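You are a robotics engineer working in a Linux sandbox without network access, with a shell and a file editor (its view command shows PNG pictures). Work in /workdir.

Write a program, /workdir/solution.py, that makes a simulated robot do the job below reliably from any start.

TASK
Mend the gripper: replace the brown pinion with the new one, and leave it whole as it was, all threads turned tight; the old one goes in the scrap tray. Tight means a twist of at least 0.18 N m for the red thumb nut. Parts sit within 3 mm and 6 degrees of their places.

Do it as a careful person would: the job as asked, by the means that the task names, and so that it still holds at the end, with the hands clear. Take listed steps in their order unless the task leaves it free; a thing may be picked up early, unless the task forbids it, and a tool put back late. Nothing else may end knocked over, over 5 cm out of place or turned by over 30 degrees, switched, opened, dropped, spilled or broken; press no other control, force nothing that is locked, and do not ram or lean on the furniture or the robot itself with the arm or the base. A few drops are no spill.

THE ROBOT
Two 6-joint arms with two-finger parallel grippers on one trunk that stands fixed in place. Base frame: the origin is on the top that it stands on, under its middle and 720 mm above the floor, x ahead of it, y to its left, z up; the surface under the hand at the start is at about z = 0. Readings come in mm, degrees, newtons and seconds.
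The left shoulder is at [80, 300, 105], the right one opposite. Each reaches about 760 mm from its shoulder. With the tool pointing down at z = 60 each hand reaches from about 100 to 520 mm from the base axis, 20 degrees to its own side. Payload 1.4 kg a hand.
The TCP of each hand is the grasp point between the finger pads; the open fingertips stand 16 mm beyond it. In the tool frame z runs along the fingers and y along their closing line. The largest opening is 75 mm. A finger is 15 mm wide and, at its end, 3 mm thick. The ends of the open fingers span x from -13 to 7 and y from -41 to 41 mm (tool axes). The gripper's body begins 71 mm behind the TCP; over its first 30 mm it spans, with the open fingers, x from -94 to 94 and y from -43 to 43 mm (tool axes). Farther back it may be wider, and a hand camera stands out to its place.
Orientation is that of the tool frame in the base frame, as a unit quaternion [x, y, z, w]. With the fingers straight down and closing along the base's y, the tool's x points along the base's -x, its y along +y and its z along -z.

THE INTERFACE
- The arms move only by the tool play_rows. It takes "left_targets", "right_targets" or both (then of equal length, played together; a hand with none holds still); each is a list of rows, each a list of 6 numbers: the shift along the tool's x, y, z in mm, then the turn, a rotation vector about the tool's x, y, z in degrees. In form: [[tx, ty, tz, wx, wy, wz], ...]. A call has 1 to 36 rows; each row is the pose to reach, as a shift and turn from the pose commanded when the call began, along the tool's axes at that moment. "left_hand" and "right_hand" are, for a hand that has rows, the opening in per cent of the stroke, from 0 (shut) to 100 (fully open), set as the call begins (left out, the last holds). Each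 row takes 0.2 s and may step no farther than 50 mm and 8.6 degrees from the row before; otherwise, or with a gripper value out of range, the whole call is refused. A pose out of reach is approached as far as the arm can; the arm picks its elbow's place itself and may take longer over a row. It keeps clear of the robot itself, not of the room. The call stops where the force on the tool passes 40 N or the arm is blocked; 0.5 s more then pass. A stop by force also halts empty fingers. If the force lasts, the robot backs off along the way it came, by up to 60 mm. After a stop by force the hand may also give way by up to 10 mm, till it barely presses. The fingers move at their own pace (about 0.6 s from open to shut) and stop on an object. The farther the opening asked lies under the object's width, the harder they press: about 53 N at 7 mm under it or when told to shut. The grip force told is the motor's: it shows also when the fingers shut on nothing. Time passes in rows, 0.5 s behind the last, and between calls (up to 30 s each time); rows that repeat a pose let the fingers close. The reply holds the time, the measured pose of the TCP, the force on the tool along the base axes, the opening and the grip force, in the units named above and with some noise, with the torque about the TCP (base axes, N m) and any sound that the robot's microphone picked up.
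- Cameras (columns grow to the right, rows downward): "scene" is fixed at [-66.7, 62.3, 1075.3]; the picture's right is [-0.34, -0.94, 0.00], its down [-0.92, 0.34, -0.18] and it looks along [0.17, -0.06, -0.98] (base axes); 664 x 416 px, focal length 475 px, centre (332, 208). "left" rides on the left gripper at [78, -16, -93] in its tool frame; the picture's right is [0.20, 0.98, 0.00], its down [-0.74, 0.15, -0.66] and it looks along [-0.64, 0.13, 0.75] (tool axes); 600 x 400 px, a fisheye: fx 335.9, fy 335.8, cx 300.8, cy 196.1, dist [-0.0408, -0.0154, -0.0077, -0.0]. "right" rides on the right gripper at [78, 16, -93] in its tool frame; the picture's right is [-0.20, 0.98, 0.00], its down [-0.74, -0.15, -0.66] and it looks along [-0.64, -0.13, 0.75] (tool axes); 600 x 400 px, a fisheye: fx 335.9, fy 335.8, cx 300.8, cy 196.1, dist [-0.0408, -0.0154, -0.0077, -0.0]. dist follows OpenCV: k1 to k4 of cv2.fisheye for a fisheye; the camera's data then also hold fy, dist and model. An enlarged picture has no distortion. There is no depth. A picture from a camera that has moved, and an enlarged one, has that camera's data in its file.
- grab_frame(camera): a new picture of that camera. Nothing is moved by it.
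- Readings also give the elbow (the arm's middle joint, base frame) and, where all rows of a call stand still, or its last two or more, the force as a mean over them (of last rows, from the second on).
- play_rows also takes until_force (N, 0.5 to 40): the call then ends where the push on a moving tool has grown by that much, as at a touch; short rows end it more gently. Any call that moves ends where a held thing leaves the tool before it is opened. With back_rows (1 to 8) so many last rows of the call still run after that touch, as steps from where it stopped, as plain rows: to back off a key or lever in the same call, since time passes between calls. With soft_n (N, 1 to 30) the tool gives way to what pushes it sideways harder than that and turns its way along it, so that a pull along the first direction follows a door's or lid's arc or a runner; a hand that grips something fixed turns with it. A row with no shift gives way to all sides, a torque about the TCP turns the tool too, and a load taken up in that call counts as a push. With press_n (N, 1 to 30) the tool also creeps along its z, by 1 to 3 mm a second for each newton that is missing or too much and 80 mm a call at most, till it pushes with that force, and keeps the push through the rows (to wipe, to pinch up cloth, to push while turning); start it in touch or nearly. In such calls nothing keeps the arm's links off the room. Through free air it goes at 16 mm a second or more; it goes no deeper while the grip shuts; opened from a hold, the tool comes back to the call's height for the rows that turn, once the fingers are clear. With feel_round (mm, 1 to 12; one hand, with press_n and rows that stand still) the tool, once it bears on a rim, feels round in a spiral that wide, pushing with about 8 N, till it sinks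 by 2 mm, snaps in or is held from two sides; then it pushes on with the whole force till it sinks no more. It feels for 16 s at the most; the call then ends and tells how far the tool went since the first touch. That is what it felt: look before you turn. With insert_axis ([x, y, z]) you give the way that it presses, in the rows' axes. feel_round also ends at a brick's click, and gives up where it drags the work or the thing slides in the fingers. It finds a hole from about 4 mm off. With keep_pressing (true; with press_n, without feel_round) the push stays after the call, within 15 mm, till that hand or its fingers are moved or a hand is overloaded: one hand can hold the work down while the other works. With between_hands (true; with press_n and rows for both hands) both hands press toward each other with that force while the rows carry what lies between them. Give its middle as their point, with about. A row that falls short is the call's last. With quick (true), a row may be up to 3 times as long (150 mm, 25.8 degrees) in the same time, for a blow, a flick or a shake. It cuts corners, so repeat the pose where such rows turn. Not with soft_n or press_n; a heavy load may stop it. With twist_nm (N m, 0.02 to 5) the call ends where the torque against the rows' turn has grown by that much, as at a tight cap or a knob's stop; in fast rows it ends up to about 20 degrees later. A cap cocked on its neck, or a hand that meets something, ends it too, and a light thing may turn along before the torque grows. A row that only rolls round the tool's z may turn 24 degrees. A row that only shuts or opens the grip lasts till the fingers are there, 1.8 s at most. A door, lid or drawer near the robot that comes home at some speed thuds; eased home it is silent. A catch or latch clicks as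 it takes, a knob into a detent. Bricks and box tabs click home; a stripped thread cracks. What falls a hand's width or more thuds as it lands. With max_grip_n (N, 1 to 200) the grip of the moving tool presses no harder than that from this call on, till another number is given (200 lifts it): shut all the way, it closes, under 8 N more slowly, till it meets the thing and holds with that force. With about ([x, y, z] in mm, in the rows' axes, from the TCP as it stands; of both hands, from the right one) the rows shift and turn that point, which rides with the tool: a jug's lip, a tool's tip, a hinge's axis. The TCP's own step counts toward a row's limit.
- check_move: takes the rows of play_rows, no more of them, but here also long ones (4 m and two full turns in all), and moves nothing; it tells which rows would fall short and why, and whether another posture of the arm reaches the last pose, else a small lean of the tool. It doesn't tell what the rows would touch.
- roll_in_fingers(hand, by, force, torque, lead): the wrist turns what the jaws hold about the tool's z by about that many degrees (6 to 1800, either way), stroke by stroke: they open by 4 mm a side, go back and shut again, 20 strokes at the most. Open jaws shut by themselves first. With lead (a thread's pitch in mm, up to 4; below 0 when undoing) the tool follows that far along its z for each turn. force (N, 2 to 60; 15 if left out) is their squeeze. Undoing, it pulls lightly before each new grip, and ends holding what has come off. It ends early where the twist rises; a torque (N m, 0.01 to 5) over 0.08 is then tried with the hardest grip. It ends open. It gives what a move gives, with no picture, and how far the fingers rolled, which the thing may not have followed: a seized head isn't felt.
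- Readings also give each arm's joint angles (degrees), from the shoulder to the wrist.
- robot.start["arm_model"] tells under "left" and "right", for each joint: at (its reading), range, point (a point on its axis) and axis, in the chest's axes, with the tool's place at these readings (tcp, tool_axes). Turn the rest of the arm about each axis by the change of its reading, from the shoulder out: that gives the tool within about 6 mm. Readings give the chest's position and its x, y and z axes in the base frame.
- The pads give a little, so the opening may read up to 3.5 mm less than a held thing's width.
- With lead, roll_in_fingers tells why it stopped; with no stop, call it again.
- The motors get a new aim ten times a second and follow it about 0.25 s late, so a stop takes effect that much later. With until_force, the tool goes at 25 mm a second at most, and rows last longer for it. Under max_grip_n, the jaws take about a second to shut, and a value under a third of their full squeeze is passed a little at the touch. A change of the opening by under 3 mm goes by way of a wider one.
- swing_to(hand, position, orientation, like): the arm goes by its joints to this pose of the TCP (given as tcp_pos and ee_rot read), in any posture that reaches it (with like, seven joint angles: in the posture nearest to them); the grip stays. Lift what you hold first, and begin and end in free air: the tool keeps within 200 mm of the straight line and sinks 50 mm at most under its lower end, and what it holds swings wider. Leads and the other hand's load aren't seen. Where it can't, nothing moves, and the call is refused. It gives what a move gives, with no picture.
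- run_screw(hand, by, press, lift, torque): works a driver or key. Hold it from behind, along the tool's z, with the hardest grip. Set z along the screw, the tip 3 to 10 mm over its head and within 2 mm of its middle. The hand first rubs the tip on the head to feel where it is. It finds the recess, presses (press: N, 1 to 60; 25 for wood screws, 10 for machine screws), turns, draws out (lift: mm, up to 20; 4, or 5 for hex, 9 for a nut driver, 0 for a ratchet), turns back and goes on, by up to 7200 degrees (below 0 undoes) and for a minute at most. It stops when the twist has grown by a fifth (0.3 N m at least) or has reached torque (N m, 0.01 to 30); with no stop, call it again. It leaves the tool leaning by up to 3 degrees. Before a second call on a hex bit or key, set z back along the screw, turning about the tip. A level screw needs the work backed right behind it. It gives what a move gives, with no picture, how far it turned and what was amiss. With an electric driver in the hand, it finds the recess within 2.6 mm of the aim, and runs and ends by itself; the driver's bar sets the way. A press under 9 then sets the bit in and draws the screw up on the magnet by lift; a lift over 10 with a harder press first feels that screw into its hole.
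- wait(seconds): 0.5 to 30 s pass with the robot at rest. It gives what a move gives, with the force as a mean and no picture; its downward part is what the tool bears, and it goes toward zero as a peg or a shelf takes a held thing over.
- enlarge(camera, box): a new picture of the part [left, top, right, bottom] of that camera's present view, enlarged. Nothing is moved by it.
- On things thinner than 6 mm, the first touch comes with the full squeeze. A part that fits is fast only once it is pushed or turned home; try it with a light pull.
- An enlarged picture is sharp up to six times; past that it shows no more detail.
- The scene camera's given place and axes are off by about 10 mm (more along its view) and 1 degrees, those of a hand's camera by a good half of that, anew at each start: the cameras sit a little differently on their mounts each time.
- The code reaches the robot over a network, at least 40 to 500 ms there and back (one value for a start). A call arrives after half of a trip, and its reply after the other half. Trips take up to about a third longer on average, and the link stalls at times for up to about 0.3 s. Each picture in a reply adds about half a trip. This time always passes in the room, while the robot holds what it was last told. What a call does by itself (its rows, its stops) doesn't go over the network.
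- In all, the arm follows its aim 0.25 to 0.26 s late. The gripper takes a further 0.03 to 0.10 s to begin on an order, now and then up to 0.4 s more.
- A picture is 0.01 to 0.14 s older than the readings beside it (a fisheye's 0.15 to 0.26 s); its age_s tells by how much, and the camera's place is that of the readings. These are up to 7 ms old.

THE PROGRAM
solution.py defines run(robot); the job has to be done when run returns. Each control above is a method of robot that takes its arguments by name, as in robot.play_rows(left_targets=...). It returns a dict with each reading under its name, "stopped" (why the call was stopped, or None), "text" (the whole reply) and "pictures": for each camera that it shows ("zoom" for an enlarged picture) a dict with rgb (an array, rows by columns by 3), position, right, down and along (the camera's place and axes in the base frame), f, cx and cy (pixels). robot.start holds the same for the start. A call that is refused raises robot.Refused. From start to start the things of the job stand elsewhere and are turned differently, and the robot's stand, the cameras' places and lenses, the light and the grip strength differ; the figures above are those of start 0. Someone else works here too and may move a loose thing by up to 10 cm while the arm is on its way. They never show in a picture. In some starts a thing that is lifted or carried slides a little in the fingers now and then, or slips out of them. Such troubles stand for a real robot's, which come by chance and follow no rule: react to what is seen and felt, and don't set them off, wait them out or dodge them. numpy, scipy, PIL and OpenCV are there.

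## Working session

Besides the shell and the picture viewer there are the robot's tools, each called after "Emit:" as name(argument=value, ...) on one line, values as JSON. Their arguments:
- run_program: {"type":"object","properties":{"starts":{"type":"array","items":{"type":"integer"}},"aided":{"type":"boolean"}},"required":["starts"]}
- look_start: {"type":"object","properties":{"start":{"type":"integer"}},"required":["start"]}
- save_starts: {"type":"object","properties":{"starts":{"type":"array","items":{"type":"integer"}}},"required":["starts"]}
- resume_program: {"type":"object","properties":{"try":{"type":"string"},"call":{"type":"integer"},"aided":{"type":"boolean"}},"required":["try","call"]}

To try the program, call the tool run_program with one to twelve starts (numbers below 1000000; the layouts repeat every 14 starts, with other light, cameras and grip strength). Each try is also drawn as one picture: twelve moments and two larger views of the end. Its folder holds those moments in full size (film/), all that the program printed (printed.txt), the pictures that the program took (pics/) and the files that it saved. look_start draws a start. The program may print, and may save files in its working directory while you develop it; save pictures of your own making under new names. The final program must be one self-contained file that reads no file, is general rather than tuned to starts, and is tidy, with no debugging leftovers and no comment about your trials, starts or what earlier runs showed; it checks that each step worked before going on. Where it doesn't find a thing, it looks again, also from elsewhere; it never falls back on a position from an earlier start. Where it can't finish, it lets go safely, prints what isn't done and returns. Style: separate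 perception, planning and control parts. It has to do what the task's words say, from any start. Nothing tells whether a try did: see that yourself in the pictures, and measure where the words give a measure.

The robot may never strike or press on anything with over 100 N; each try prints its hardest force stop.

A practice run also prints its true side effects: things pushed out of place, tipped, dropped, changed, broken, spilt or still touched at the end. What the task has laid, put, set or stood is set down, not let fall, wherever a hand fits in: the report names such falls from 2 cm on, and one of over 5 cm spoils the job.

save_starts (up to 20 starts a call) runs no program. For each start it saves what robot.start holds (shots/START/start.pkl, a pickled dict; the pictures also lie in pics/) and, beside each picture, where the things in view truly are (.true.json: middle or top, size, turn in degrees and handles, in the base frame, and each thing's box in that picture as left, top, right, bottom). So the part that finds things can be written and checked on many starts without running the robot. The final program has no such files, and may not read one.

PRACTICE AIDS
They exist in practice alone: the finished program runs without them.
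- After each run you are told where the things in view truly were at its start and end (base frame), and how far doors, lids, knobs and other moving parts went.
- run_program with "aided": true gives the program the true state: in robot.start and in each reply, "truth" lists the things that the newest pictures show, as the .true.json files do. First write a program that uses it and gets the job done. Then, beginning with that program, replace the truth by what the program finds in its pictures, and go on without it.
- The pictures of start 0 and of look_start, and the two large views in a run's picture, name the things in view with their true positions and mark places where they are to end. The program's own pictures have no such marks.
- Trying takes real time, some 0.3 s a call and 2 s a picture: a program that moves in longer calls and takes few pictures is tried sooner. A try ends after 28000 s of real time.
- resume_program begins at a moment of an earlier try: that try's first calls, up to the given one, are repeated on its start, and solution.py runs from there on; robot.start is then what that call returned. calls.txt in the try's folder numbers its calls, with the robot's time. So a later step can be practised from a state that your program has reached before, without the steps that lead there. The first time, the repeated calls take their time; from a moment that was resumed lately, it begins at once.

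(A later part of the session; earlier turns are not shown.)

```bash
cd /workdir && cat src/k_job.py
```

```text
from j_screwing import *  # DEV
from harness import checkpoint  # DEV


# =============================================================================
# The job
# =============================================================================

class Job:
    PATIENCE = 6    # setbacks that one step may have

    def __init__(self, robot):
        self.robot, self.site = robot, Site()
        self.handlers = {}
        self.main = self.handler = None     # the hand that does the work, and the one that is out now
        self.scrapper = None                # the hand that reaches the tray
        self.laid_out = False               # whether the new pinion has been seen to

    # ---- getting ready

    def hand(self, side):
        """One side's handler; the first time, it surveys its side of the bench."""
        if side not in self.handlers:
            self.handlers[side] = Handler(Arm(self.robot, side), self.site)
            self.handlers[side].survey()
            self.site.map_bench(self.handlers[side].sights, self.site.DOUBT if self.main else 0)
        return self.handlers[side]

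    def remap(self):
        self.site.bare[:] = False
        self.site.map_bench(self.main.sights)
        self.site.find_leaflet()
        for handler in self.handlers.values():
            self.site.map_bench(handler.sights, self.site.DOUBT)

    def other_side(self):
        return "left" if self.handler.arm.side == "right" else "right"

    def turn_to(self, side, thing=None):
        """Go on with the hand of that side; if it is to work, it learns its errors on the thing first."""
        if self.handler is not None and self.handler.arm.side != side:
            self.handler.retire()
        self.handler = self.hand(side)
        if thing is not None and not self.handler.calibrated:
            self.handler.calibrate(thing)

    def locate(self, thing):
        """Find a thing in the surveys of one side or both, or else by a search."""
        site = self.site
        thing.pose = site.spot(thing, self.handler.sights)
        if thing.pose is None:
            side = self.handler.arm.side
            if self.other_side() not in self.handlers:
                self.turn_to(self.other_side())
                self.turn_to(side)
            thing.pose = site.spot(thing, self.handlers[self.other_side()].sights)
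        if thing.pose is None:
            self.handler.search(thing)

    def prepare(self, body):
        """Find the things, choose the hand and learn its errors."""
        site = self.site
        if self.main is None:
            self.turn_to("right")
            self.locate(body)
            if body.pose[1, 3] > 0:
                self.turn_to("left")
                found = site.spot(body, self.handler.sights)
                body.pose = body.pose if found is None else found
            self.main = self.scrapper = self.handler
            self.remap()
        self.turn_to(self.main.arm.side, body)
        site.home = body.pose
        self.remap()
        for thing in (site.tray, site.new):
            self.locate(thing)
        self.remap()

    def make_room(self, body):
        """Shift the whole gripper a little if the hand couldn't turn round its nuts."""
        for _ in range(2):
            if self.main.planner.better_place() is not None:
                self.main.shift_body(self.main.planner.better_place)
        body.done = True

    # ---- the parts

    def fetch(self, part, wanted=None):
        """Pick a loose part up: with the hand that is out, else with the other one."""
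        try:
            self.handler.pick_up(part, wanted)
        except OutOfReach:
            self.turn_to(self.other_side(), part)
            self.handler.pick_up(part)

    def park(self, part):
        self.handler.put_down(part, shared=self.handler is not self.main)

    def lay_out(self, part):
        """While the bench is still clear, move a part that the hand can't take from above to where it can."""
        main = self.main
        if part.in_hand is None and main.planner.usual_grip(part, main.choose_grip(part), main.HOVER) is None:
            self.fetch(part)
        if part.in_hand is not None:
            self.park(part)
        self.laid_out = True

    def remove(self, part):
        site = self.site
        if part.fitted is not None:
            self.turn_to(self.main.arm.side)
            if part.kind is NUT:
                Screwer(self.main, part).unscrew()
            else:
                self.main.pull_out(part)
        if part is not site.old:
            return self.park(part)
        if part.in_hand is None and not site.in_tray(part.pose[:3, 3], -12):
            self.turn_to(self.scrapper.arm.side, part)
            self.fetch(part)
        if part.in_hand is not None:
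            try:
                self.handler.scrap(part)
            except OutOfReach:
                self.handler.put_down(part, shared=True)
                self.turn_to(self.other_side(), part)
                self.scrapper = self.handler
                return
        part.done = True

    def replace(self, part):
        main = self.main
        if part.in_hand is None:
            self.turn_to(main.arm.side)
        if part.pose is not None:
            self.fetch(part, main.choose_grip(part))
        elif part.fitted is not None and part.kind is NUT:
            return Screwer(main, part).resume()
        elif part.fitted is not None and not main.sits_right(part):
            main.pull_out(part)
        if part.in_hand is not None:
            if self.handler is not main or not main.holds_well(part):
                return self.park(part)
            if part.kind is NUT:
                return Screwer(main, part).start()
            main.fit_in(part)
        part.done = True

    def put_back(self, body):
        """Stand the gripper where it stood before."""
        self.turn_to(self.main.arm.side)
        home = self.site.home
        self.main.shift_body(lambda: home)
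        if distance(home, body.pose) > 20:
            raise Setback("the gripper isn't back in its place")
        self.site.home = None

    # ---- the order of work

    def steps_left(self):
        """What is still to do, in order: a description, a function and the thing to call it with."""
        site, steps = self.site, []
        if site.tray.pose is None or (site.new.pose is None and not site.body.done):
            steps.append(("find the gripper, the new pinion and the tray", self.prepare, site.body))
        if not site.body.done:
            steps.append(("make room round the gripper", self.make_room, site.body))
        if not self.laid_out:
            steps.append((f"lay the {site.new.name} ready", self.lay_out, site.new))
        if not site.old.done:
            steps += [(f"take out the {part.name}", self.remove, part) for part in (*site.nuts, site.cover, *site.jaws)
                      if part.pose is None]
            steps.append((f"take the {site.old.name} to the tray", self.remove, site.old))
        steps += [(f"put in the {part.name}", self.replace, part)
                  for part in (site.new, *site.jaws[::-1], site.cover, *site.nuts[::-1]) if not part.done]
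        strays = [part for part in site.strays() if part is not site.old or not site.in_tray(part.pose[:3, 3], -12)]
        if site.held is None:
            steps[:0] = [(f"pick up the {part.name}, which lies astray", self.fetch, part) for part in strays]
        elif steps[0][2] is not site.held:
            steps.insert(0, (f"put down the {site.held.name}", self.park, site.held))
        if not steps and site.home is not None:
            if distance(site.home, site.body.pose) > 32 or abs(yaw_of(inverse(site.home) @ site.body.pose)) > 18:
                steps.append(("put the gripper back in its place", self.put_back, site.body))
        return steps

    def recover(self, thing):
        """Get the hand clear after a setback, and see again where the part in work is."""
        if self.handler is not None:
            self.handler.get_clear()
        if thing is not self.site.body and thing.in_hand is None:
            if not self.handler.calibrated:
                self.turn_to(self.main.arm.side)
            self.handler.find_again(thing)

    def work(self):
        """Do step after step; a step that fails, or leads nowhere, is tried again a few times."""
        tries, troubled, last_trouble = {}, None, "it led nowhere"
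        while steps := self.steps_left():
            description, action, thing = troubled or steps[0]
            checkpoint(self, description)  # DEV
            tries[thing, action] = tries.get((thing, action), 0) + 1
            if tries[thing, action] > 2 * self.PATIENCE:
                raise Setback(f"could not {description}: {last_trouble}")
            try:
                if troubled:
                    self.recover(thing)
                    troubled = None
                else:
                    action(thing)
            except (Setback, self.robot.Refused, np.linalg.LinAlgError) as trouble:
                note('!! setback', description, '|', trouble, '|', tstr(self.robot.truth, None))  # DEV
                print(f"A setback while trying to {description}: {trouble}.")
                troubled, last_trouble = (description, action, thing), trouble

    def wind_up(self):
        """Put down what is still held, and take the hand out of the way."""
        def empty_hand():
            if self.site.held:
                self.handler.put_down(self.site.held)

        for attempt in (self.handler.get_clear, empty_hand, self.handler.go_aloft):
            try:
                attempt()
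            except (Setback, self.robot.Refused):
                pass


def run(robot):
    job = Job(robot)
    try:
        job.work()
        print("The gripper is mended, and the brown pinion is in the scrap tray.")
    except Exception as trouble:
        import traceback; note(traceback.format_exc())  # DEV
        print(f"Stopped: {trouble}.")
        print("Not done:", "; ".join(description for description, _, _ in job.steps_left()))
    if job.handler is not None:
        job.wind_up()
```

Emit:
run_program(starts=[113,114,115,116,117,118,119,121,122,123,124,126], aided=false)

```text
start 113: the program ran to its end; ended at 1688 s after 897 calls; force stops 0; side effects: none; picture: runs/035_start113/film.png
truly, at the start (base frame, mm): gripper body middle [301.0, 204.0, 31.0], turned -161.0 degrees; new pinion middle [205.0, 67.0, 5.0], turned -46.0 degrees; yellow jaw middle [316.0, 198.0, 52.0], turned -161.0 degrees; yellow jaw middle [285.0, 210.0, 52.0], turned 19.0 degrees; slotted cover middle [301.0, 204.0, 53.0], turned -161.0 degrees; red thumb nut middle [355.0, 224.0, 69.0], turned -161.0 degrees; red thumb nut middle [246.0, 185.0, 69.0], turned -161.0 degrees; brown pinion middle [301.0, 204.0, 33.0], turned -161.0 degrees; grip scrap top [193.0, 362.0, 4.0], turned -91.0 degrees; leaflet middle [523.0, 154.0, 133.0], turned -91.0 degrees; scrap tray middle [193.0, 362.0, 14.0], turned -91.0 degrees
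truly, at the end (base frame, mm): gripper body middle [299.0, 210.0, 31.0], turned -163.0 degrees; new pinion middle [299.0, 210.0, 33.0], turned -76.0 degrees; yellow jaw middle [313.0, 203.0, 52.0], turned -162.0 degrees; slotted cover middle [299.0, 210.0, 53.0], turned -163.0 degrees; red thumb nut middle [355.0, 228.0, 69.0], turned 159.0 degrees; red thumb nut middle [244.0, 193.0, 69.0], turned 123.0 degrees; brown pinion middle [192.0, 361.0, 9.0], turned -46.0 degrees; grip scrap top [193.0, 362.0, 4.0], turned -91.0 degrees; scrap tray middle [193.0, 362.0, 14.0], turned -91.0 degrees; leaflet middle [523.0, 154.0, 133.0], turned -91.0 degrees
A thumb nut is turned tight, with a twist of 0.35 N m as read.
A thumb nut is turned tight, with a twist of 0.39 N m as read.
The gripper is mended, and the brown pinion is in the scrap tray.

start 114: the program ran to its end; ended at 1559 s after 1076 calls; force stops 0; side effects: none; picture: runs/035_start114/film.png
truly, at the start (base frame, mm): gripper body middle [71.0, -521.0, 31.0], turned -91.0 degrees; new pinion middle [-45.0, -566.0, 5.0], turned -111.0 degrees; yellow jaw middle [82.0, -508.0, 52.0], turned -91.0 degrees; yellow jaw middle [60.0, -533.0, 52.0], turned 89.0 degrees; slotted cover middle [71.0, -521.0, 53.0], turned -91.0 degrees; red thumb nut middle [71.0, -463.0, 69.0], turned -91.0 degrees; red thumb nut middle [70.0, -579.0, 69.0], turned -91.0 degrees; grip scrap top [233.0, -145.0, 4.0], turned -86.0 degrees; leaflet middle [429.0, -351.0, 133.0], turned -100.0 degrees; scrap tray middle [233.0, -145.0, 14.0], turned -86.0 degrees
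truly, at the end (base frame, mm): gripper body middle [90.0, -518.0, 31.0], turned -88.0 degrees; new pinion middle [90.0, -518.0, 33.0], turned 179.0 degrees; yellow jaw middle [101.0, -506.0, 52.0], turned -88.0 degrees; yellow jaw middle [79.0, -530.0, 52.0], turned 91.0 degrees; slotted cover middle [90.0, -518.0, 53.0], turned -89.0 degrees; red thumb nut middle [89.0, -460.0, 69.0], turned -124.0 degrees; red thumb nut middle [92.0, -576.0, 69.0], turned -149.0 degrees; brown pinion middle [233.0, -147.0, 9.0], turned 110.0 degrees; grip scrap top [233.0, -145.0, 4.0], turned -86.0 degrees; leaflet middle [429.0, -351.0, 133.0], turned -100.0 degrees; scrap tray middle [233.0, -145.0, 14.0], turned -86.0 degrees
A setback while trying to take out the thumb nut: the fingers missed the nut.
A setback while trying to put in the thumb nut: the gripper can't be pinned down.
A setback while trying to put in the thumb nut: the nut doesn't show on its stud.
A setback while trying to put in the thumb nut: the gripper can't be pinned down.
A thumb nut is turned tight, with a twist of 0.53 N m as read.
A thumb nut is turned tight, with a twist of 0.32 N m as read.
The gripper is mended, and the brown pinion is in the scrap tray.

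start 115: the program ran to its end; ended at 1480 s after 873 calls; force stops 0; side effects: none; picture: runs/035_start115/film.png
truly, at the start (base frame, mm): gripper body middle [231.0, -352.0, 31.0], turned -56.0 degrees; new pinion middle [43.0, -434.0, 5.0], turned -107.0 degrees; yellow jaw middle [233.0, -336.0, 52.0], turned -56.0 degrees; yellow jaw middle [228.0, -369.0, 52.0], turned 124.0 degrees; slotted cover middle [231.0, -352.0, 53.0], turned -56.0 degrees; red thumb nut middle [198.0, -304.0, 69.0], turned -56.0 degrees; red thumb nut middle [263.0, -400.0, 69.0], turned -56.0 degrees; brown pinion middle [231.0, -352.0, 33.0], turned -56.0 degrees; grip scrap top [294.0, -127.0, 4.0], turned 102.0 degrees; leaflet middle [535.0, -217.0, 133.0], turned -89.0 degrees; scrap tray middle [294.0, -127.0, 14.0], turned 102.0 degrees
truly, at the end (base frame, mm): gripper body middle [247.0, -359.0, 31.0], turned -57.0 degrees; new pinion middle [247.0, -359.0, 33.0], turned -59.0 degrees; yellow jaw middle [250.0, -343.0, 52.0], turned -57.0 degrees; yellow jaw middle [244.0, -375.0, 52.0], turned 122.0 degrees; slotted cover middle [248.0, -359.0, 53.0], turned -57.0 degrees; red thumb nut middle [216.0, -310.0, 69.0], turned -142.0 degrees; red thumb nut middle [278.0, -408.0, 69.0], turned -135.0 degrees; brown pinion middle [296.0, -126.0, 9.0], turned -33.0 degrees; grip scrap top [294.0, -127.0, 4.0], turned 102.0 degrees; scrap tray middle [294.0, -127.0, 14.0], turned 102.0 degrees; leaflet middle [535.0, -217.0, 133.0], turned -89.0 degrees
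A thumb nut is turned tight, with a twist of 0.38 N m as read.
A thumb nut is turned tight, with a twist of 0.38 N m as read.
The gripper is mended, and the brown pinion is in the scrap tray.

start 116: the program ran to its end; ended at 1311 s after 912 calls; force stops 0; side effects: none; picture: runs/035_start116/film.png
truly, at the start (base frame, mm): gripper body middle [217.0, -350.0, 31.0], turned -118.0 degrees; new pinion middle [235.0, -560.0, 5.0], turned -5.0 degrees; yellow jaw middle [233.0, -345.0, 52.0], turned -118.0 degrees; yellow jaw middle [202.0, -356.0, 52.0], turned 62.0 degrees; slotted cover middle [217.0, -350.0, 53.0], turned -118.0 degrees; red thumb nut middle [245.0, -299.0, 69.0], turned -118.0 degrees; red thumb nut middle [190.0, -401.0, 69.0], turned -118.0 degrees; brown pinion middle [217.0, -350.0, 33.0], turned -118.0 degrees; leaflet middle [451.0, -411.0, 133.0], turned -80.0 degrees; scrap tray middle [115.0, 76.0, 14.0], turned -83.0 degrees
truly, at the end (base frame, mm): gripper body middle [222.0, -340.0, 31.0], turned -121.0 degrees; new pinion middle [222.0, -340.0, 33.0], turned 56.0 degrees; yellow jaw middle [238.0, -336.0, 52.0], turned -121.0 degrees; yellow jaw middle [207.0, -344.0, 52.0], turned 58.0 degrees; slotted cover middle [223.0, -340.0, 53.0], turned -122.0 degrees; red thumb nut middle [252.0, -290.0, 69.0], turned -107.0 degrees; red thumb nut middle [192.0, -389.0, 69.0], turned 162.0 degrees; brown pinion middle [116.0, 77.0, 9.0], turned -8.0 degrees; leaflet middle [451.0, -411.0, 133.0], turned -80.0 degrees; scrap tray middle [115.0, 76.0, 14.0], turned -83.0 degrees
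A thumb nut is turned tight, with a twist of 0.35 N m as read.
A setback while trying to put in the thumb nut: the fingers missed the nut.
A thumb nut is turned tight, with a twist of 0.39 N m as read.
A setback while trying to put the gripper back in its place: the arm stopped (stopped in row 19 (right hand): the held thing left the tool; the commanded pose is now the measured one).
The gripper is mended, and the brown pinion is in the scrap tray.

start 117: the program ran to its end; ended at 1445 s after 882 calls; force stops 0; side effects: none; picture: runs/035_start117/film.png
truly, at the start (base frame, mm): gripper body middle [303.0, 194.0, 31.0], turned -113.0 degrees; new pinion middle [95.0, -166.0, 5.0], turned -2.0 degrees; yellow jaw middle [318.0, 201.0, 52.0], turned -113.0 degrees; yellow jaw middle [288.0, 186.0, 52.0], turned 67.0 degrees; slotted cover middle [303.0, 194.0, 53.0], turned -113.0 degrees; red thumb nut middle [326.0, 247.0, 69.0], turned -113.0 degrees; red thumb nut middle [280.0, 140.0, 69.0], turned -113.0 degrees; brown pinion middle [303.0, 194.0, 33.0], turned -113.0 degrees; grip scrap top [183.0, 433.0, 4.0], turned -102.0 degrees; leaflet middle [519.0, 277.0, 133.0], turned -90.0 degrees; scrap tray middle [183.0, 433.0, 14.0], turned -102.0 degrees
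truly, at the end (base frame, mm): gripper body middle [303.0, 193.0, 31.0], turned -116.0 degrees; new pinion middle [302.0, 193.0, 33.0], turned -118.0 degrees; yellow jaw middle [317.0, 199.0, 52.0], turned -117.0 degrees; yellow jaw middle [287.0, 187.0, 52.0], turned 64.0 degrees; slotted cover middle [303.0, 193.0, 53.0], turned -116.0 degrees; red thumb nut middle [328.0, 245.0, 69.0], turned -151.0 degrees; red thumb nut middle [277.0, 141.0, 69.0], turned 160.0 degrees; brown pinion middle [184.0, 433.0, 9.0], turned -27.0 degrees; grip scrap top [183.0, 433.0, 4.0], turned -102.0 degrees; scrap tray middle [183.0, 433.0, 14.0], turned -102.0 degrees; leaflet middle [519.0, 277.0, 133.0], turned -90.0 degrees
A thumb nut is turned tight, with a twist of 0.38 N m as read.
A thumb nut is turned tight, with a twist of 0.45 N m as read.
The gripper is mended, and the brown pinion is in the scrap tray.

start 118: the program ran to its end; ended at 1393 s after 866 calls; force stops 0; side effects: none; picture: runs/035_start118/film.png
truly, at the start (base frame, mm): gripper body middle [181.0, -101.0, 31.0], turned -30.0 degrees; new pinion middle [204.0, -294.0, 5.0], turned 51.0 degrees; yellow jaw middle [175.0, -85.0, 52.0], turned -30.0 degrees; yellow jaw middle [186.0, -116.0, 52.0], turned 150.0 degrees; slotted cover middle [181.0, -101.0, 53.0], turned -30.0 degrees; red thumb nut middle [130.0, -72.0, 69.0], turned -30.0 degrees; red thumb nut middle [231.0, -129.0, 69.0], turned -30.0 degrees; brown pinion middle [181.0, -101.0, 33.0], turned -30.0 degrees; grip scrap top [126.0, 154.0, 4.0], turned -119.0 degrees; leaflet middle [397.0, -228.0, 133.0], turned -90.0 degrees; scrap tray middle [126.0, 154.0, 14.0], turned -119.0 degrees
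truly, at the end (base frame, mm): gripper body middle [181.0, -102.0, 31.0], turned -29.0 degrees; new pinion middle [181.0, -102.0, 33.0], turned 59.0 degrees; yellow jaw middle [176.0, -87.0, 52.0], turned -29.0 degrees; yellow jaw middle [187.0, -118.0, 52.0], turned 151.0 degrees; slotted cover middle [182.0, -103.0, 53.0], turned -29.0 degrees; red thumb nut middle [131.0, -74.0, 69.0], turned -111.0 degrees; red thumb nut middle [232.0, -130.0, 69.0], turned -62.0 degrees; brown pinion middle [126.0, 153.0, 9.0], turned -74.0 degrees; grip scrap top [126.0, 154.0, 4.0], turned -119.0 degrees; leaflet middle [397.0, -228.0, 133.0], turned -90.0 degrees; scrap tray middle [126.0, 154.0, 14.0], turned -119.0 degrees
A thumb nut is turned tight, with a twist of 0.34 N m as read.
A thumb nut is turned tight, with a twist of 0.38 N m as read.
The gripper is mended, and the brown pinion is in the scrap tray.

start 119: the program ran to its end; ended at 1372 s after 906 calls; force stops 0; side effects: none; picture: runs/035_start119/film.png
truly, at the start (base frame, mm): gripper body middle [246.0, 227.0, 31.0], turned -60.0 degrees; new pinion middle [128.0, -57.0, 5.0], turned -136.0 degrees; yellow jaw middle [249.0, 244.0, 52.0], turned -60.0 degrees; yellow jaw middle [243.0, 211.0, 52.0], turned 120.0 degrees; slotted cover middle [246.0, 227.0, 53.0], turned -60.0 degrees; red thumb nut middle [217.0, 278.0, 69.0], turned -60.0 degrees; red thumb nut middle [275.0, 177.0, 69.0], turned -60.0 degrees; brown pinion middle [246.0, 227.0, 33.0], turned -60.0 degrees; grip scrap top [221.0, 532.0, 4.0], turned -75.0 degrees; leaflet middle [472.0, 328.0, 133.0], turned -81.0 degrees; scrap tray middle [221.0, 532.0, 14.0], turned -75.0 degrees
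truly, at the end (base frame, mm): gripper body middle [248.0, 229.0, 31.0], turned -61.0 degrees; new pinion middle [248.0, 229.0, 33.0], turned -64.0 degrees; yellow jaw middle [252.0, 244.0, 52.0], turned -61.0 degrees; yellow jaw middle [244.0, 213.0, 52.0], turned 119.0 degrees; slotted cover middle [247.0, 229.0, 53.0], turned -61.0 degrees; red thumb nut middle [219.0, 279.0, 69.0], turned -98.0 degrees; red thumb nut middle [276.0, 178.0, 69.0], turned -140.0 degrees; brown pinion middle [223.0, 532.0, 9.0], turned -30.0 degrees; grip scrap top [221.0, 532.0, 4.0], turned -75.0 degrees; leaflet middle [472.0, 328.0, 133.0], turned -81.0 degrees; scrap tray middle [221.0, 532.0, 14.0], turned -75.0 degrees
A thumb nut is turned tight, with a twist of 0.47 N m as read.
A thumb nut is turned tight, with a twist of 0.43 N m as read.
The gripper is mended, and the brown pinion is in the scrap tray.

start 121: the program ran to its end; ended at 1261 s after 908 calls; force stops 0; side effects: none; picture: runs/035_start121/film.png
truly, at the start (base frame, mm): gripper body middle [122.0, -476.0, 31.0], turned -167.0 degrees; new pinion middle [147.0, -311.0, 5.0], turned 115.0 degrees; yellow jaw middle [137.0, -484.0, 52.0], turned -167.0 degrees; yellow jaw middle [108.0, -468.0, 52.0], turned 13.0 degrees; slotted cover middle [122.0, -476.0, 53.0], turned -167.0 degrees; red thumb nut middle [179.0, -464.0, 69.0], turned -167.0 degrees; red thumb nut middle [66.0, -489.0, 69.0], turned -167.0 degrees; brown pinion middle [122.0, -476.0, 33.0], turned -167.0 degrees; grip scrap top [69.0, -160.0, 4.0], turned 150.0 degrees; leaflet middle [419.0, -292.0, 133.0], turned -83.0 degrees; scrap tray middle [69.0, -160.0, 14.0], turned 150.0 degrees
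truly, at the end (base frame, mm): gripper body middle [125.0, -471.0, 31.0], turned -174.0 degrees; new pinion middle [125.0, -471.0, 33.0], turned 93.0 degrees; yellow jaw middle [138.0, -481.0, 52.0], turned -174.0 degrees; yellow jaw middle [113.0, -461.0, 52.0], turned 6.0 degrees; slotted cover middle [125.0, -471.0, 53.0], turned -174.0 degrees; red thumb nut middle [183.0, -464.0, 69.0], turned 144.0 degrees; red thumb nut middle [67.0, -477.0, 69.0], turned 104.0 degrees; brown pinion middle [71.0, -162.0, 9.0], turned -45.0 degrees; grip scrap top [69.0, -160.0, 4.0], turned 150.0 degrees; leaflet middle [419.0, -292.0, 133.0], turned -83.0 degrees; scrap tray middle [69.0, -160.0, 14.0], turned 150.0 degrees
A thumb nut is turned tight, with a twist of 0.48 N m as read.
A thumb nut is turned tight, with a twist of 0.50 N m as read.
The gripper is mended, and the brown pinion is in the scrap tray.

start 122: the program ran to its end; ended at 1287 s after 907 calls; force stops 0; side effects: none; picture: runs/035_start122/film.png
truly, at the start (base frame, mm): gripper body middle [109.0, -530.0, 31.0], turned -35.0 degrees; new pinion middle [26.0, -690.0, 5.0], turned -105.0 degrees; yellow jaw middle [105.0, -513.0, 52.0], turned -35.0 degrees; yellow jaw middle [113.0, -546.0, 52.0], turned 145.0 degrees; slotted cover middle [109.0, -530.0, 53.0], turned -35.0 degrees; red thumb nut middle [62.0, -496.0, 69.0], turned -35.0 degrees; red thumb nut middle [156.0, -563.0, 69.0], turned -35.0 degrees; grip scrap top [282.0, -97.0, 4.0], turned -85.0 degrees; leaflet middle [381.0, -438.0, 133.0], turned -104.0 degrees; scrap tray middle [282.0, -97.0, 14.0], turned -85.0 degrees
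truly, at the end (base frame, mm): gripper body middle [119.0, -526.0, 31.0], turned -24.0 degrees; new pinion middle [119.0, -526.0, 33.0], turned -117.0 degrees; yellow jaw middle [114.0, -511.0, 52.0], turned -23.0 degrees; yellow jaw middle [126.0, -541.0, 52.0], turned 156.0 degrees; slotted cover middle [120.0, -526.0, 53.0], turned -24.0 degrees; red thumb nut middle [66.0, -502.0, 69.0], turned -98.0 degrees; red thumb nut middle [172.0, -550.0, 69.0], turned 121.0 degrees; brown pinion middle [281.0, -98.0, 9.0], turned 110.0 degrees; grip scrap top [282.0, -97.0, 4.0], turned -85.0 degrees; leaflet middle [381.0, -438.0, 133.0], turned -104.0 degrees; scrap tray middle [282.0, -97.0, 14.0], turned -85.0 degrees
A setback while trying to take out the thumb nut: the fingers missed the nut.
A setback while trying to take out the thumb nut: the fingers missed the nut.
A thumb nut is turned tight, with a twist of 0.35 N m as read.
A thumb nut is turned tight, with a twist of 0.32 N m as read.
The gripper is mended, and the brown pinion is in the scrap tray.

start 123: the program ran to its end; ended at 1703 s after 1125 calls; force stops 0; side effects: none; picture: runs/035_start123/film.png
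truly, at the start (base frame, mm): gripper body middle [203.0, 215.0, 31.0], turned -95.0 degrees; new pinion middle [95.0, 134.0, 5.0], turned -104.0 degrees; yellow jaw middle [215.0, 227.0, 52.0], turned -95.0 degrees; yellow jaw middle [191.0, 204.0, 52.0], turned 85.0 degrees; slotted cover middle [203.0, 215.0, 53.0], turned -95.0 degrees; red thumb nut middle [207.0, 273.0, 69.0], turned -95.0 degrees; red thumb nut middle [198.0, 158.0, 69.0], turned -95.0 degrees; brown pinion middle [203.0, 215.0, 33.0], turned -95.0 degrees; grip scrap top [156.0, 456.0, 4.0], turned -113.0 degrees; leaflet middle [430.0, 294.0, 133.0], turned -69.0 degrees; scrap tray middle [156.0, 456.0, 14.0], turned -113.0 degrees
truly, at the end (base frame, mm): gripper body middle [199.0, 211.0, 31.0], turned -94.0 degrees; new pinion middle [199.0, 211.0, 33.0], turned -7.0 degrees; yellow jaw middle [211.0, 222.0, 52.0], turned -94.0 degrees; yellow jaw middle [187.0, 201.0, 52.0], turned 86.0 degrees; slotted cover middle [199.0, 211.0, 53.0], turned -94.0 degrees; red thumb nut middle [203.0, 269.0, 69.0], turned -38.0 degrees; red thumb nut middle [194.0, 154.0, 69.0], turned 5.0 degrees; brown pinion middle [156.0, 457.0, 9.0], turned -8.0 degrees; grip scrap top [156.0, 456.0, 4.0], turned -113.0 degrees; leaflet middle [430.0, 294.0, 133.0], turned -69.0 degrees; scrap tray middle [156.0, 456.0, 14.0], turned -113.0 degrees
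A setback while trying to take out the thumb nut: the fingers missed the nut.
A thumb nut is turned tight, with a twist of 0.36 N m as read.
A thumb nut is turned tight, with a twist of 0.41 N m as read.
The gripper is mended, and the brown pinion is in the scrap tray.

start 124: the program ran to its end; ended at 246 s after 324 calls; force stops 0; side effects: none; picture: runs/035_start124/film.png
truly, at the start (base frame, mm): gripper body middle [179.0, 201.0, 31.0], turned -80.0 degrees; yellow jaw middle [188.0, 216.0, 52.0], turned -80.0 degrees; yellow jaw middle [171.0, 187.0, 52.0], turned 100.0 degrees; slotted cover middle [179.0, 201.0, 53.0], turned -80.0 degrees; red thumb nut middle [169.0, 258.0, 69.0], turned -80.0 degrees; red thumb nut middle [190.0, 144.0, 69.0], turned -80.0 degrees; brown pinion middle [179.0, 201.0, 33.0], turned -80.0 degrees; grip scrap top [238.0, 420.0, 4.0], turned -132.0 degrees; scrap tray middle [238.0, 420.0, 14.0], turned -132.0 degrees; leaflet middle [487.0, 369.0, 133.0], turned -104.0 degrees
truly, at the end (base frame, mm): gripper body middle [207.0, 215.0, 31.0], turned -54.0 degrees; yellow jaw middle [209.0, 231.0, 52.0], turned -54.0 degrees; yellow jaw middle [205.0, 199.0, 52.0], turned 126.0 degrees; slotted cover middle [207.0, 215.0, 53.0], turned -54.0 degrees; red thumb nut middle [173.0, 262.0, 70.0], turned -177.0 degrees; red thumb nut middle [241.0, 168.0, 69.0], turned -54.0 degrees; brown pinion middle [207.0, 215.0, 33.0], turned -55.0 degrees; grip scrap top [238.0, 420.0, 4.0], turned -132.0 degrees; scrap tray middle [238.0, 420.0, 14.0], turned -132.0 degrees; leaflet middle [487.0, 369.0, 133.0], turned -104.0 degrees
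A setback while trying to take out the thumb nut: the fingers missed the nut.
A setback while trying to take out the thumb nut: the thumb nut's seat is out of reach.
A setback while trying to take out the thumb nut: the thumb nut's seat is out of reach.
A setback while trying to take out the thumb nut: the thumb nut's seat is out of reach.
A setback while trying to take out the thumb nut: the thumb nut's seat is out of reach.
A setback while trying to take out the thumb nut: the thumb nut's seat is out of reach.
Stopped: could not take out the thumb nut: the thumb nut's seat is out of reach.
Not done: take out the thumb nut; take out the thumb nut; take out the cover; take out the jaw; take out the jaw; take the brown pinion to the tray; put in the new pinion; put in the jaw; put in the jaw; put in the cover; put in the thumb nut; put in the thumb nut

start 126: the program ran to its end; ended at 1343 s after 846 calls; force stops 0; side effects: none; picture: runs/035_start126/film.png
truly, at the start (base frame, mm): gripper body middle [198.0, -205.0, 31.0], turned -2.0 degrees; new pinion middle [49.0, -535.0, 5.0], turned 100.0 degrees; yellow jaw middle [186.0, -194.0, 52.0], turned -2.0 degrees; yellow jaw middle [210.0, -217.0, 52.0], turned 178.0 degrees; slotted cover middle [198.0, -205.0, 53.0], turned -2.0 degrees; red thumb nut middle [140.0, -203.0, 69.0], turned -2.0 degrees; red thumb nut middle [256.0, -208.0, 69.0], turned -2.0 degrees; brown pinion middle [198.0, -205.0, 33.0], turned -2.0 degrees; grip scrap top [112.0, 156.0, 4.0], turned -83.0 degrees; leaflet middle [486.0, -97.0, 133.0], turned -103.0 degrees; scrap tray middle [112.0, 156.0, 14.0], turned -83.0 degrees
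truly, at the end (base frame, mm): gripper body middle [214.0, -195.0, 31.0], turned -3.0 degrees; new pinion middle [214.0, -195.0, 33.0], turned -96.0 degrees; yellow jaw middle [203.0, -184.0, 52.0], turned -2.0 degrees; yellow jaw middle [225.0, -207.0, 52.0], turned 177.0 degrees; slotted cover middle [214.0, -195.0, 53.0], turned -3.0 degrees; red thumb nut middle [156.0, -193.0, 69.0], turned -83.0 degrees; red thumb nut middle [272.0, -198.0, 69.0], turned -81.0 degrees; brown pinion middle [114.0, 138.0, 9.0], turned -68.0 degrees; grip scrap top [112.0, 156.0, 4.0], turned -83.0 degrees; leaflet middle [486.0, -97.0, 133.0], turned -103.0 degrees
A setback while trying to take the brown pinion to the tray: the arm stopped (out of reach).
A thumb nut is turned tight, with a twist of 0.35 N m as read.
A thumb nut is turned tight, with a twist of 0.34 N m as read.
The gripper is mended, and the brown pinion is in the scrap tray.
```

```bash
cd /workdir; cat pm.py; head -c 1500 runs/035_start124/calls.txt; ls runs/035_start124/pics | wc -l; tail -n 80 runs/035_start124/calls.txt | cut -c1-200
```

```text
"pm.py RUN a b [cols size]: labelled montage of the pictures numbered a..b -> /tmp/m.png"
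import sys,glob,os
from PIL import Image,ImageDraw
fs=sorted((int(os.path.basename(f).split('_')[0]),f) for f in glob.glob(f'runs/{sys.argv[1]}/pics/*.png'))
fs=[x for x in fs if int(sys.argv[2])<=x[0]<=int(sys.argv[3])]
cols=int(sys.argv[4]) if len(sys.argv)>4 else 5;s=int(sys.argv[5]) if len(sys.argv)>5 else 240
W=Image.new('RGB',(s*cols,s*((len(fs)+cols-1)//cols)))
for j,(n,f) in enumerate(fs):
    im=Image.open(f).convert('RGB');im.thumbnail((s,s));ImageDraw.Draw(im).text((3,3),str(n),fill=(255,255,0));W.paste(im,(s*(j%cols),s*(j//cols)))
W.save('/tmp/m.png');print([n for n,_ in fs])
1 1.4 s play_rows
2 5.2 s play_rows
3 5.3 s grab_frame
4 7.4 s play_rows
5 7.5 s grab_frame
6 10.6 s play_rows
7 10.7 s grab_frame
8 12.8 s play_rows
9 12.9 s grab_frame
10 15.0 s play_rows
11 15.1 s grab_frame
12 17.2 s play_rows
13 17.3 s grab_frame
14 18.9 s play_rows
15 21.7 s play_rows
16 23.3 s play_rows
17 24.7 s play_rows
18 28.5 s play_rows
19 28.6 s grab_frame
20 30.7 s play_rows
21 30.9 s grab_frame
22 33.9 s play_rows
23 34.0 s grab_frame
24 36.1 s play_rows
25 36.2 s grab_frame
26 38.3 s play_rows
27 38.4 s grab_frame
28 40.5 s play_rows
29 40.6 s grab_frame
30 41.8 s play_rows
31 44.7 s play_rows
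32 46.3 s play_rows
33 57.2 s check_move
34 62.8 s play_rows
35 65.0 s play_rows
36 66.5 s play_rows
37 67.5 s play_rows
38 67.6 s enlarge
39 69.7 s play_rows
40 70.7 s play_rows
41 71.8 s play_rows
42 71.9 s enlarge
43 74.0 s play_rows
44 74.1 s enlarge
45 75.2 s check_move
46 76.9 s play_rows
47 77.0 s enlarge
48 77.9 s check_move
49 80.6 s play_rows
50 80.7 s enlarge
51 81.7 s check_move
52 86.0 s play_rows
53 86.1 s enlarge
54 89.7 s check_move
55 93.5 s play_rows
56 93.6 s enlarge
57 96.1 s play_rows
58 97.7 s play_rows
59 98.7 s play_rows
60 100.6 s play_rows
61 102.1 s play_rows
62 103.5 s play_rows
63 105.1 s play_rows
64 107.2 s play_rows
65 109.2 s play_rows
66 112.2 s play_rows
67 113.7 s play_rows
68 115.1 s play_rows
69 116.5 s play_rows
70 117.7 s play_rows
71 119.2 s play_rows
72 120.2 s play_rows
73 120.3 s enlarge
74 121.3 s check_move
75 121.8 s check_92
245 224.9 s check_move
246 225.1 s check_move
247 225.2 s check_move
248 225.3 s check_move
249 225.4 s enlarge
250 226.5 s check_move
251 226.6 s check_move
252 226.7 s check_move
253 226.9 s check_move
254 227.0 s check_move
255 227.1 s enlarge
256 227.7 s check_move
257 227.9 s check_move
258 228.0 s check_move
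259 228.1 s check_move
260 228.3 s check_move
261 228.4 s check_move
262 228.5 s check_move
263 228.7 s check_move
264 228.8 s check_move
265 228.9 s check_move
266 229.1 s check_move
267 229.2 s check_move
268 229.4 s check_move
269 229.5 s check_move
270 229.7 s check_move
271 229.8 s check_move
272 229.9 s check_move
273 230.1 s check_move
274 230.4 s check_move
275 230.5 s check_move
276 230.7 s check_move
277 230.8 s check_move
278 230.9 s check_move
279 231.0 s check_move
280 231.2 s check_move
281 231.3 s enlarge
282 232.3 s check_move
283 232.5 s check_move
284 232.6 s check_move
285 232.7 s check_move
286 232.9 s check_move
287 233.0 s enlarge
288 233.5 s check_move
289 233.7 s check_move
290 233.8 s check_move
291 233.9 s check_move
292 234.1 s check_move
293 234.2 s check_move
294 234.3 s check_move
295 234.5 s check_move
296 234.6 s check_move
297 234.8 s check_move
298 234.9 s check_move
299 235.0 s check_move
300 235.2 s check_move
301 235.3 s check_move
302 235.4 s check_move
303 235.6 s check_move
304 235.7 s check_move
305 235.8 s check_move
306 236.2 s check_move
307 236.3 s check_move
308 236.4 s check_move
309 236.5 s check_move
310 236.7 s check_move
311 236.8 s check_move
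312 236.9 s check_move
313 237.0 s enlarge
314 238.1 s check_move
315 238.2 s check_move
316 238.4 s check_move
317 238.5 s check_move
318 238.6 s check_move
319 238.7 s enlarge
320 239.2 s check_move
321 239.4 s check_move
322 240.6 s play_rows
323 240.7 s check_move
324 245.6 s play_rows
```

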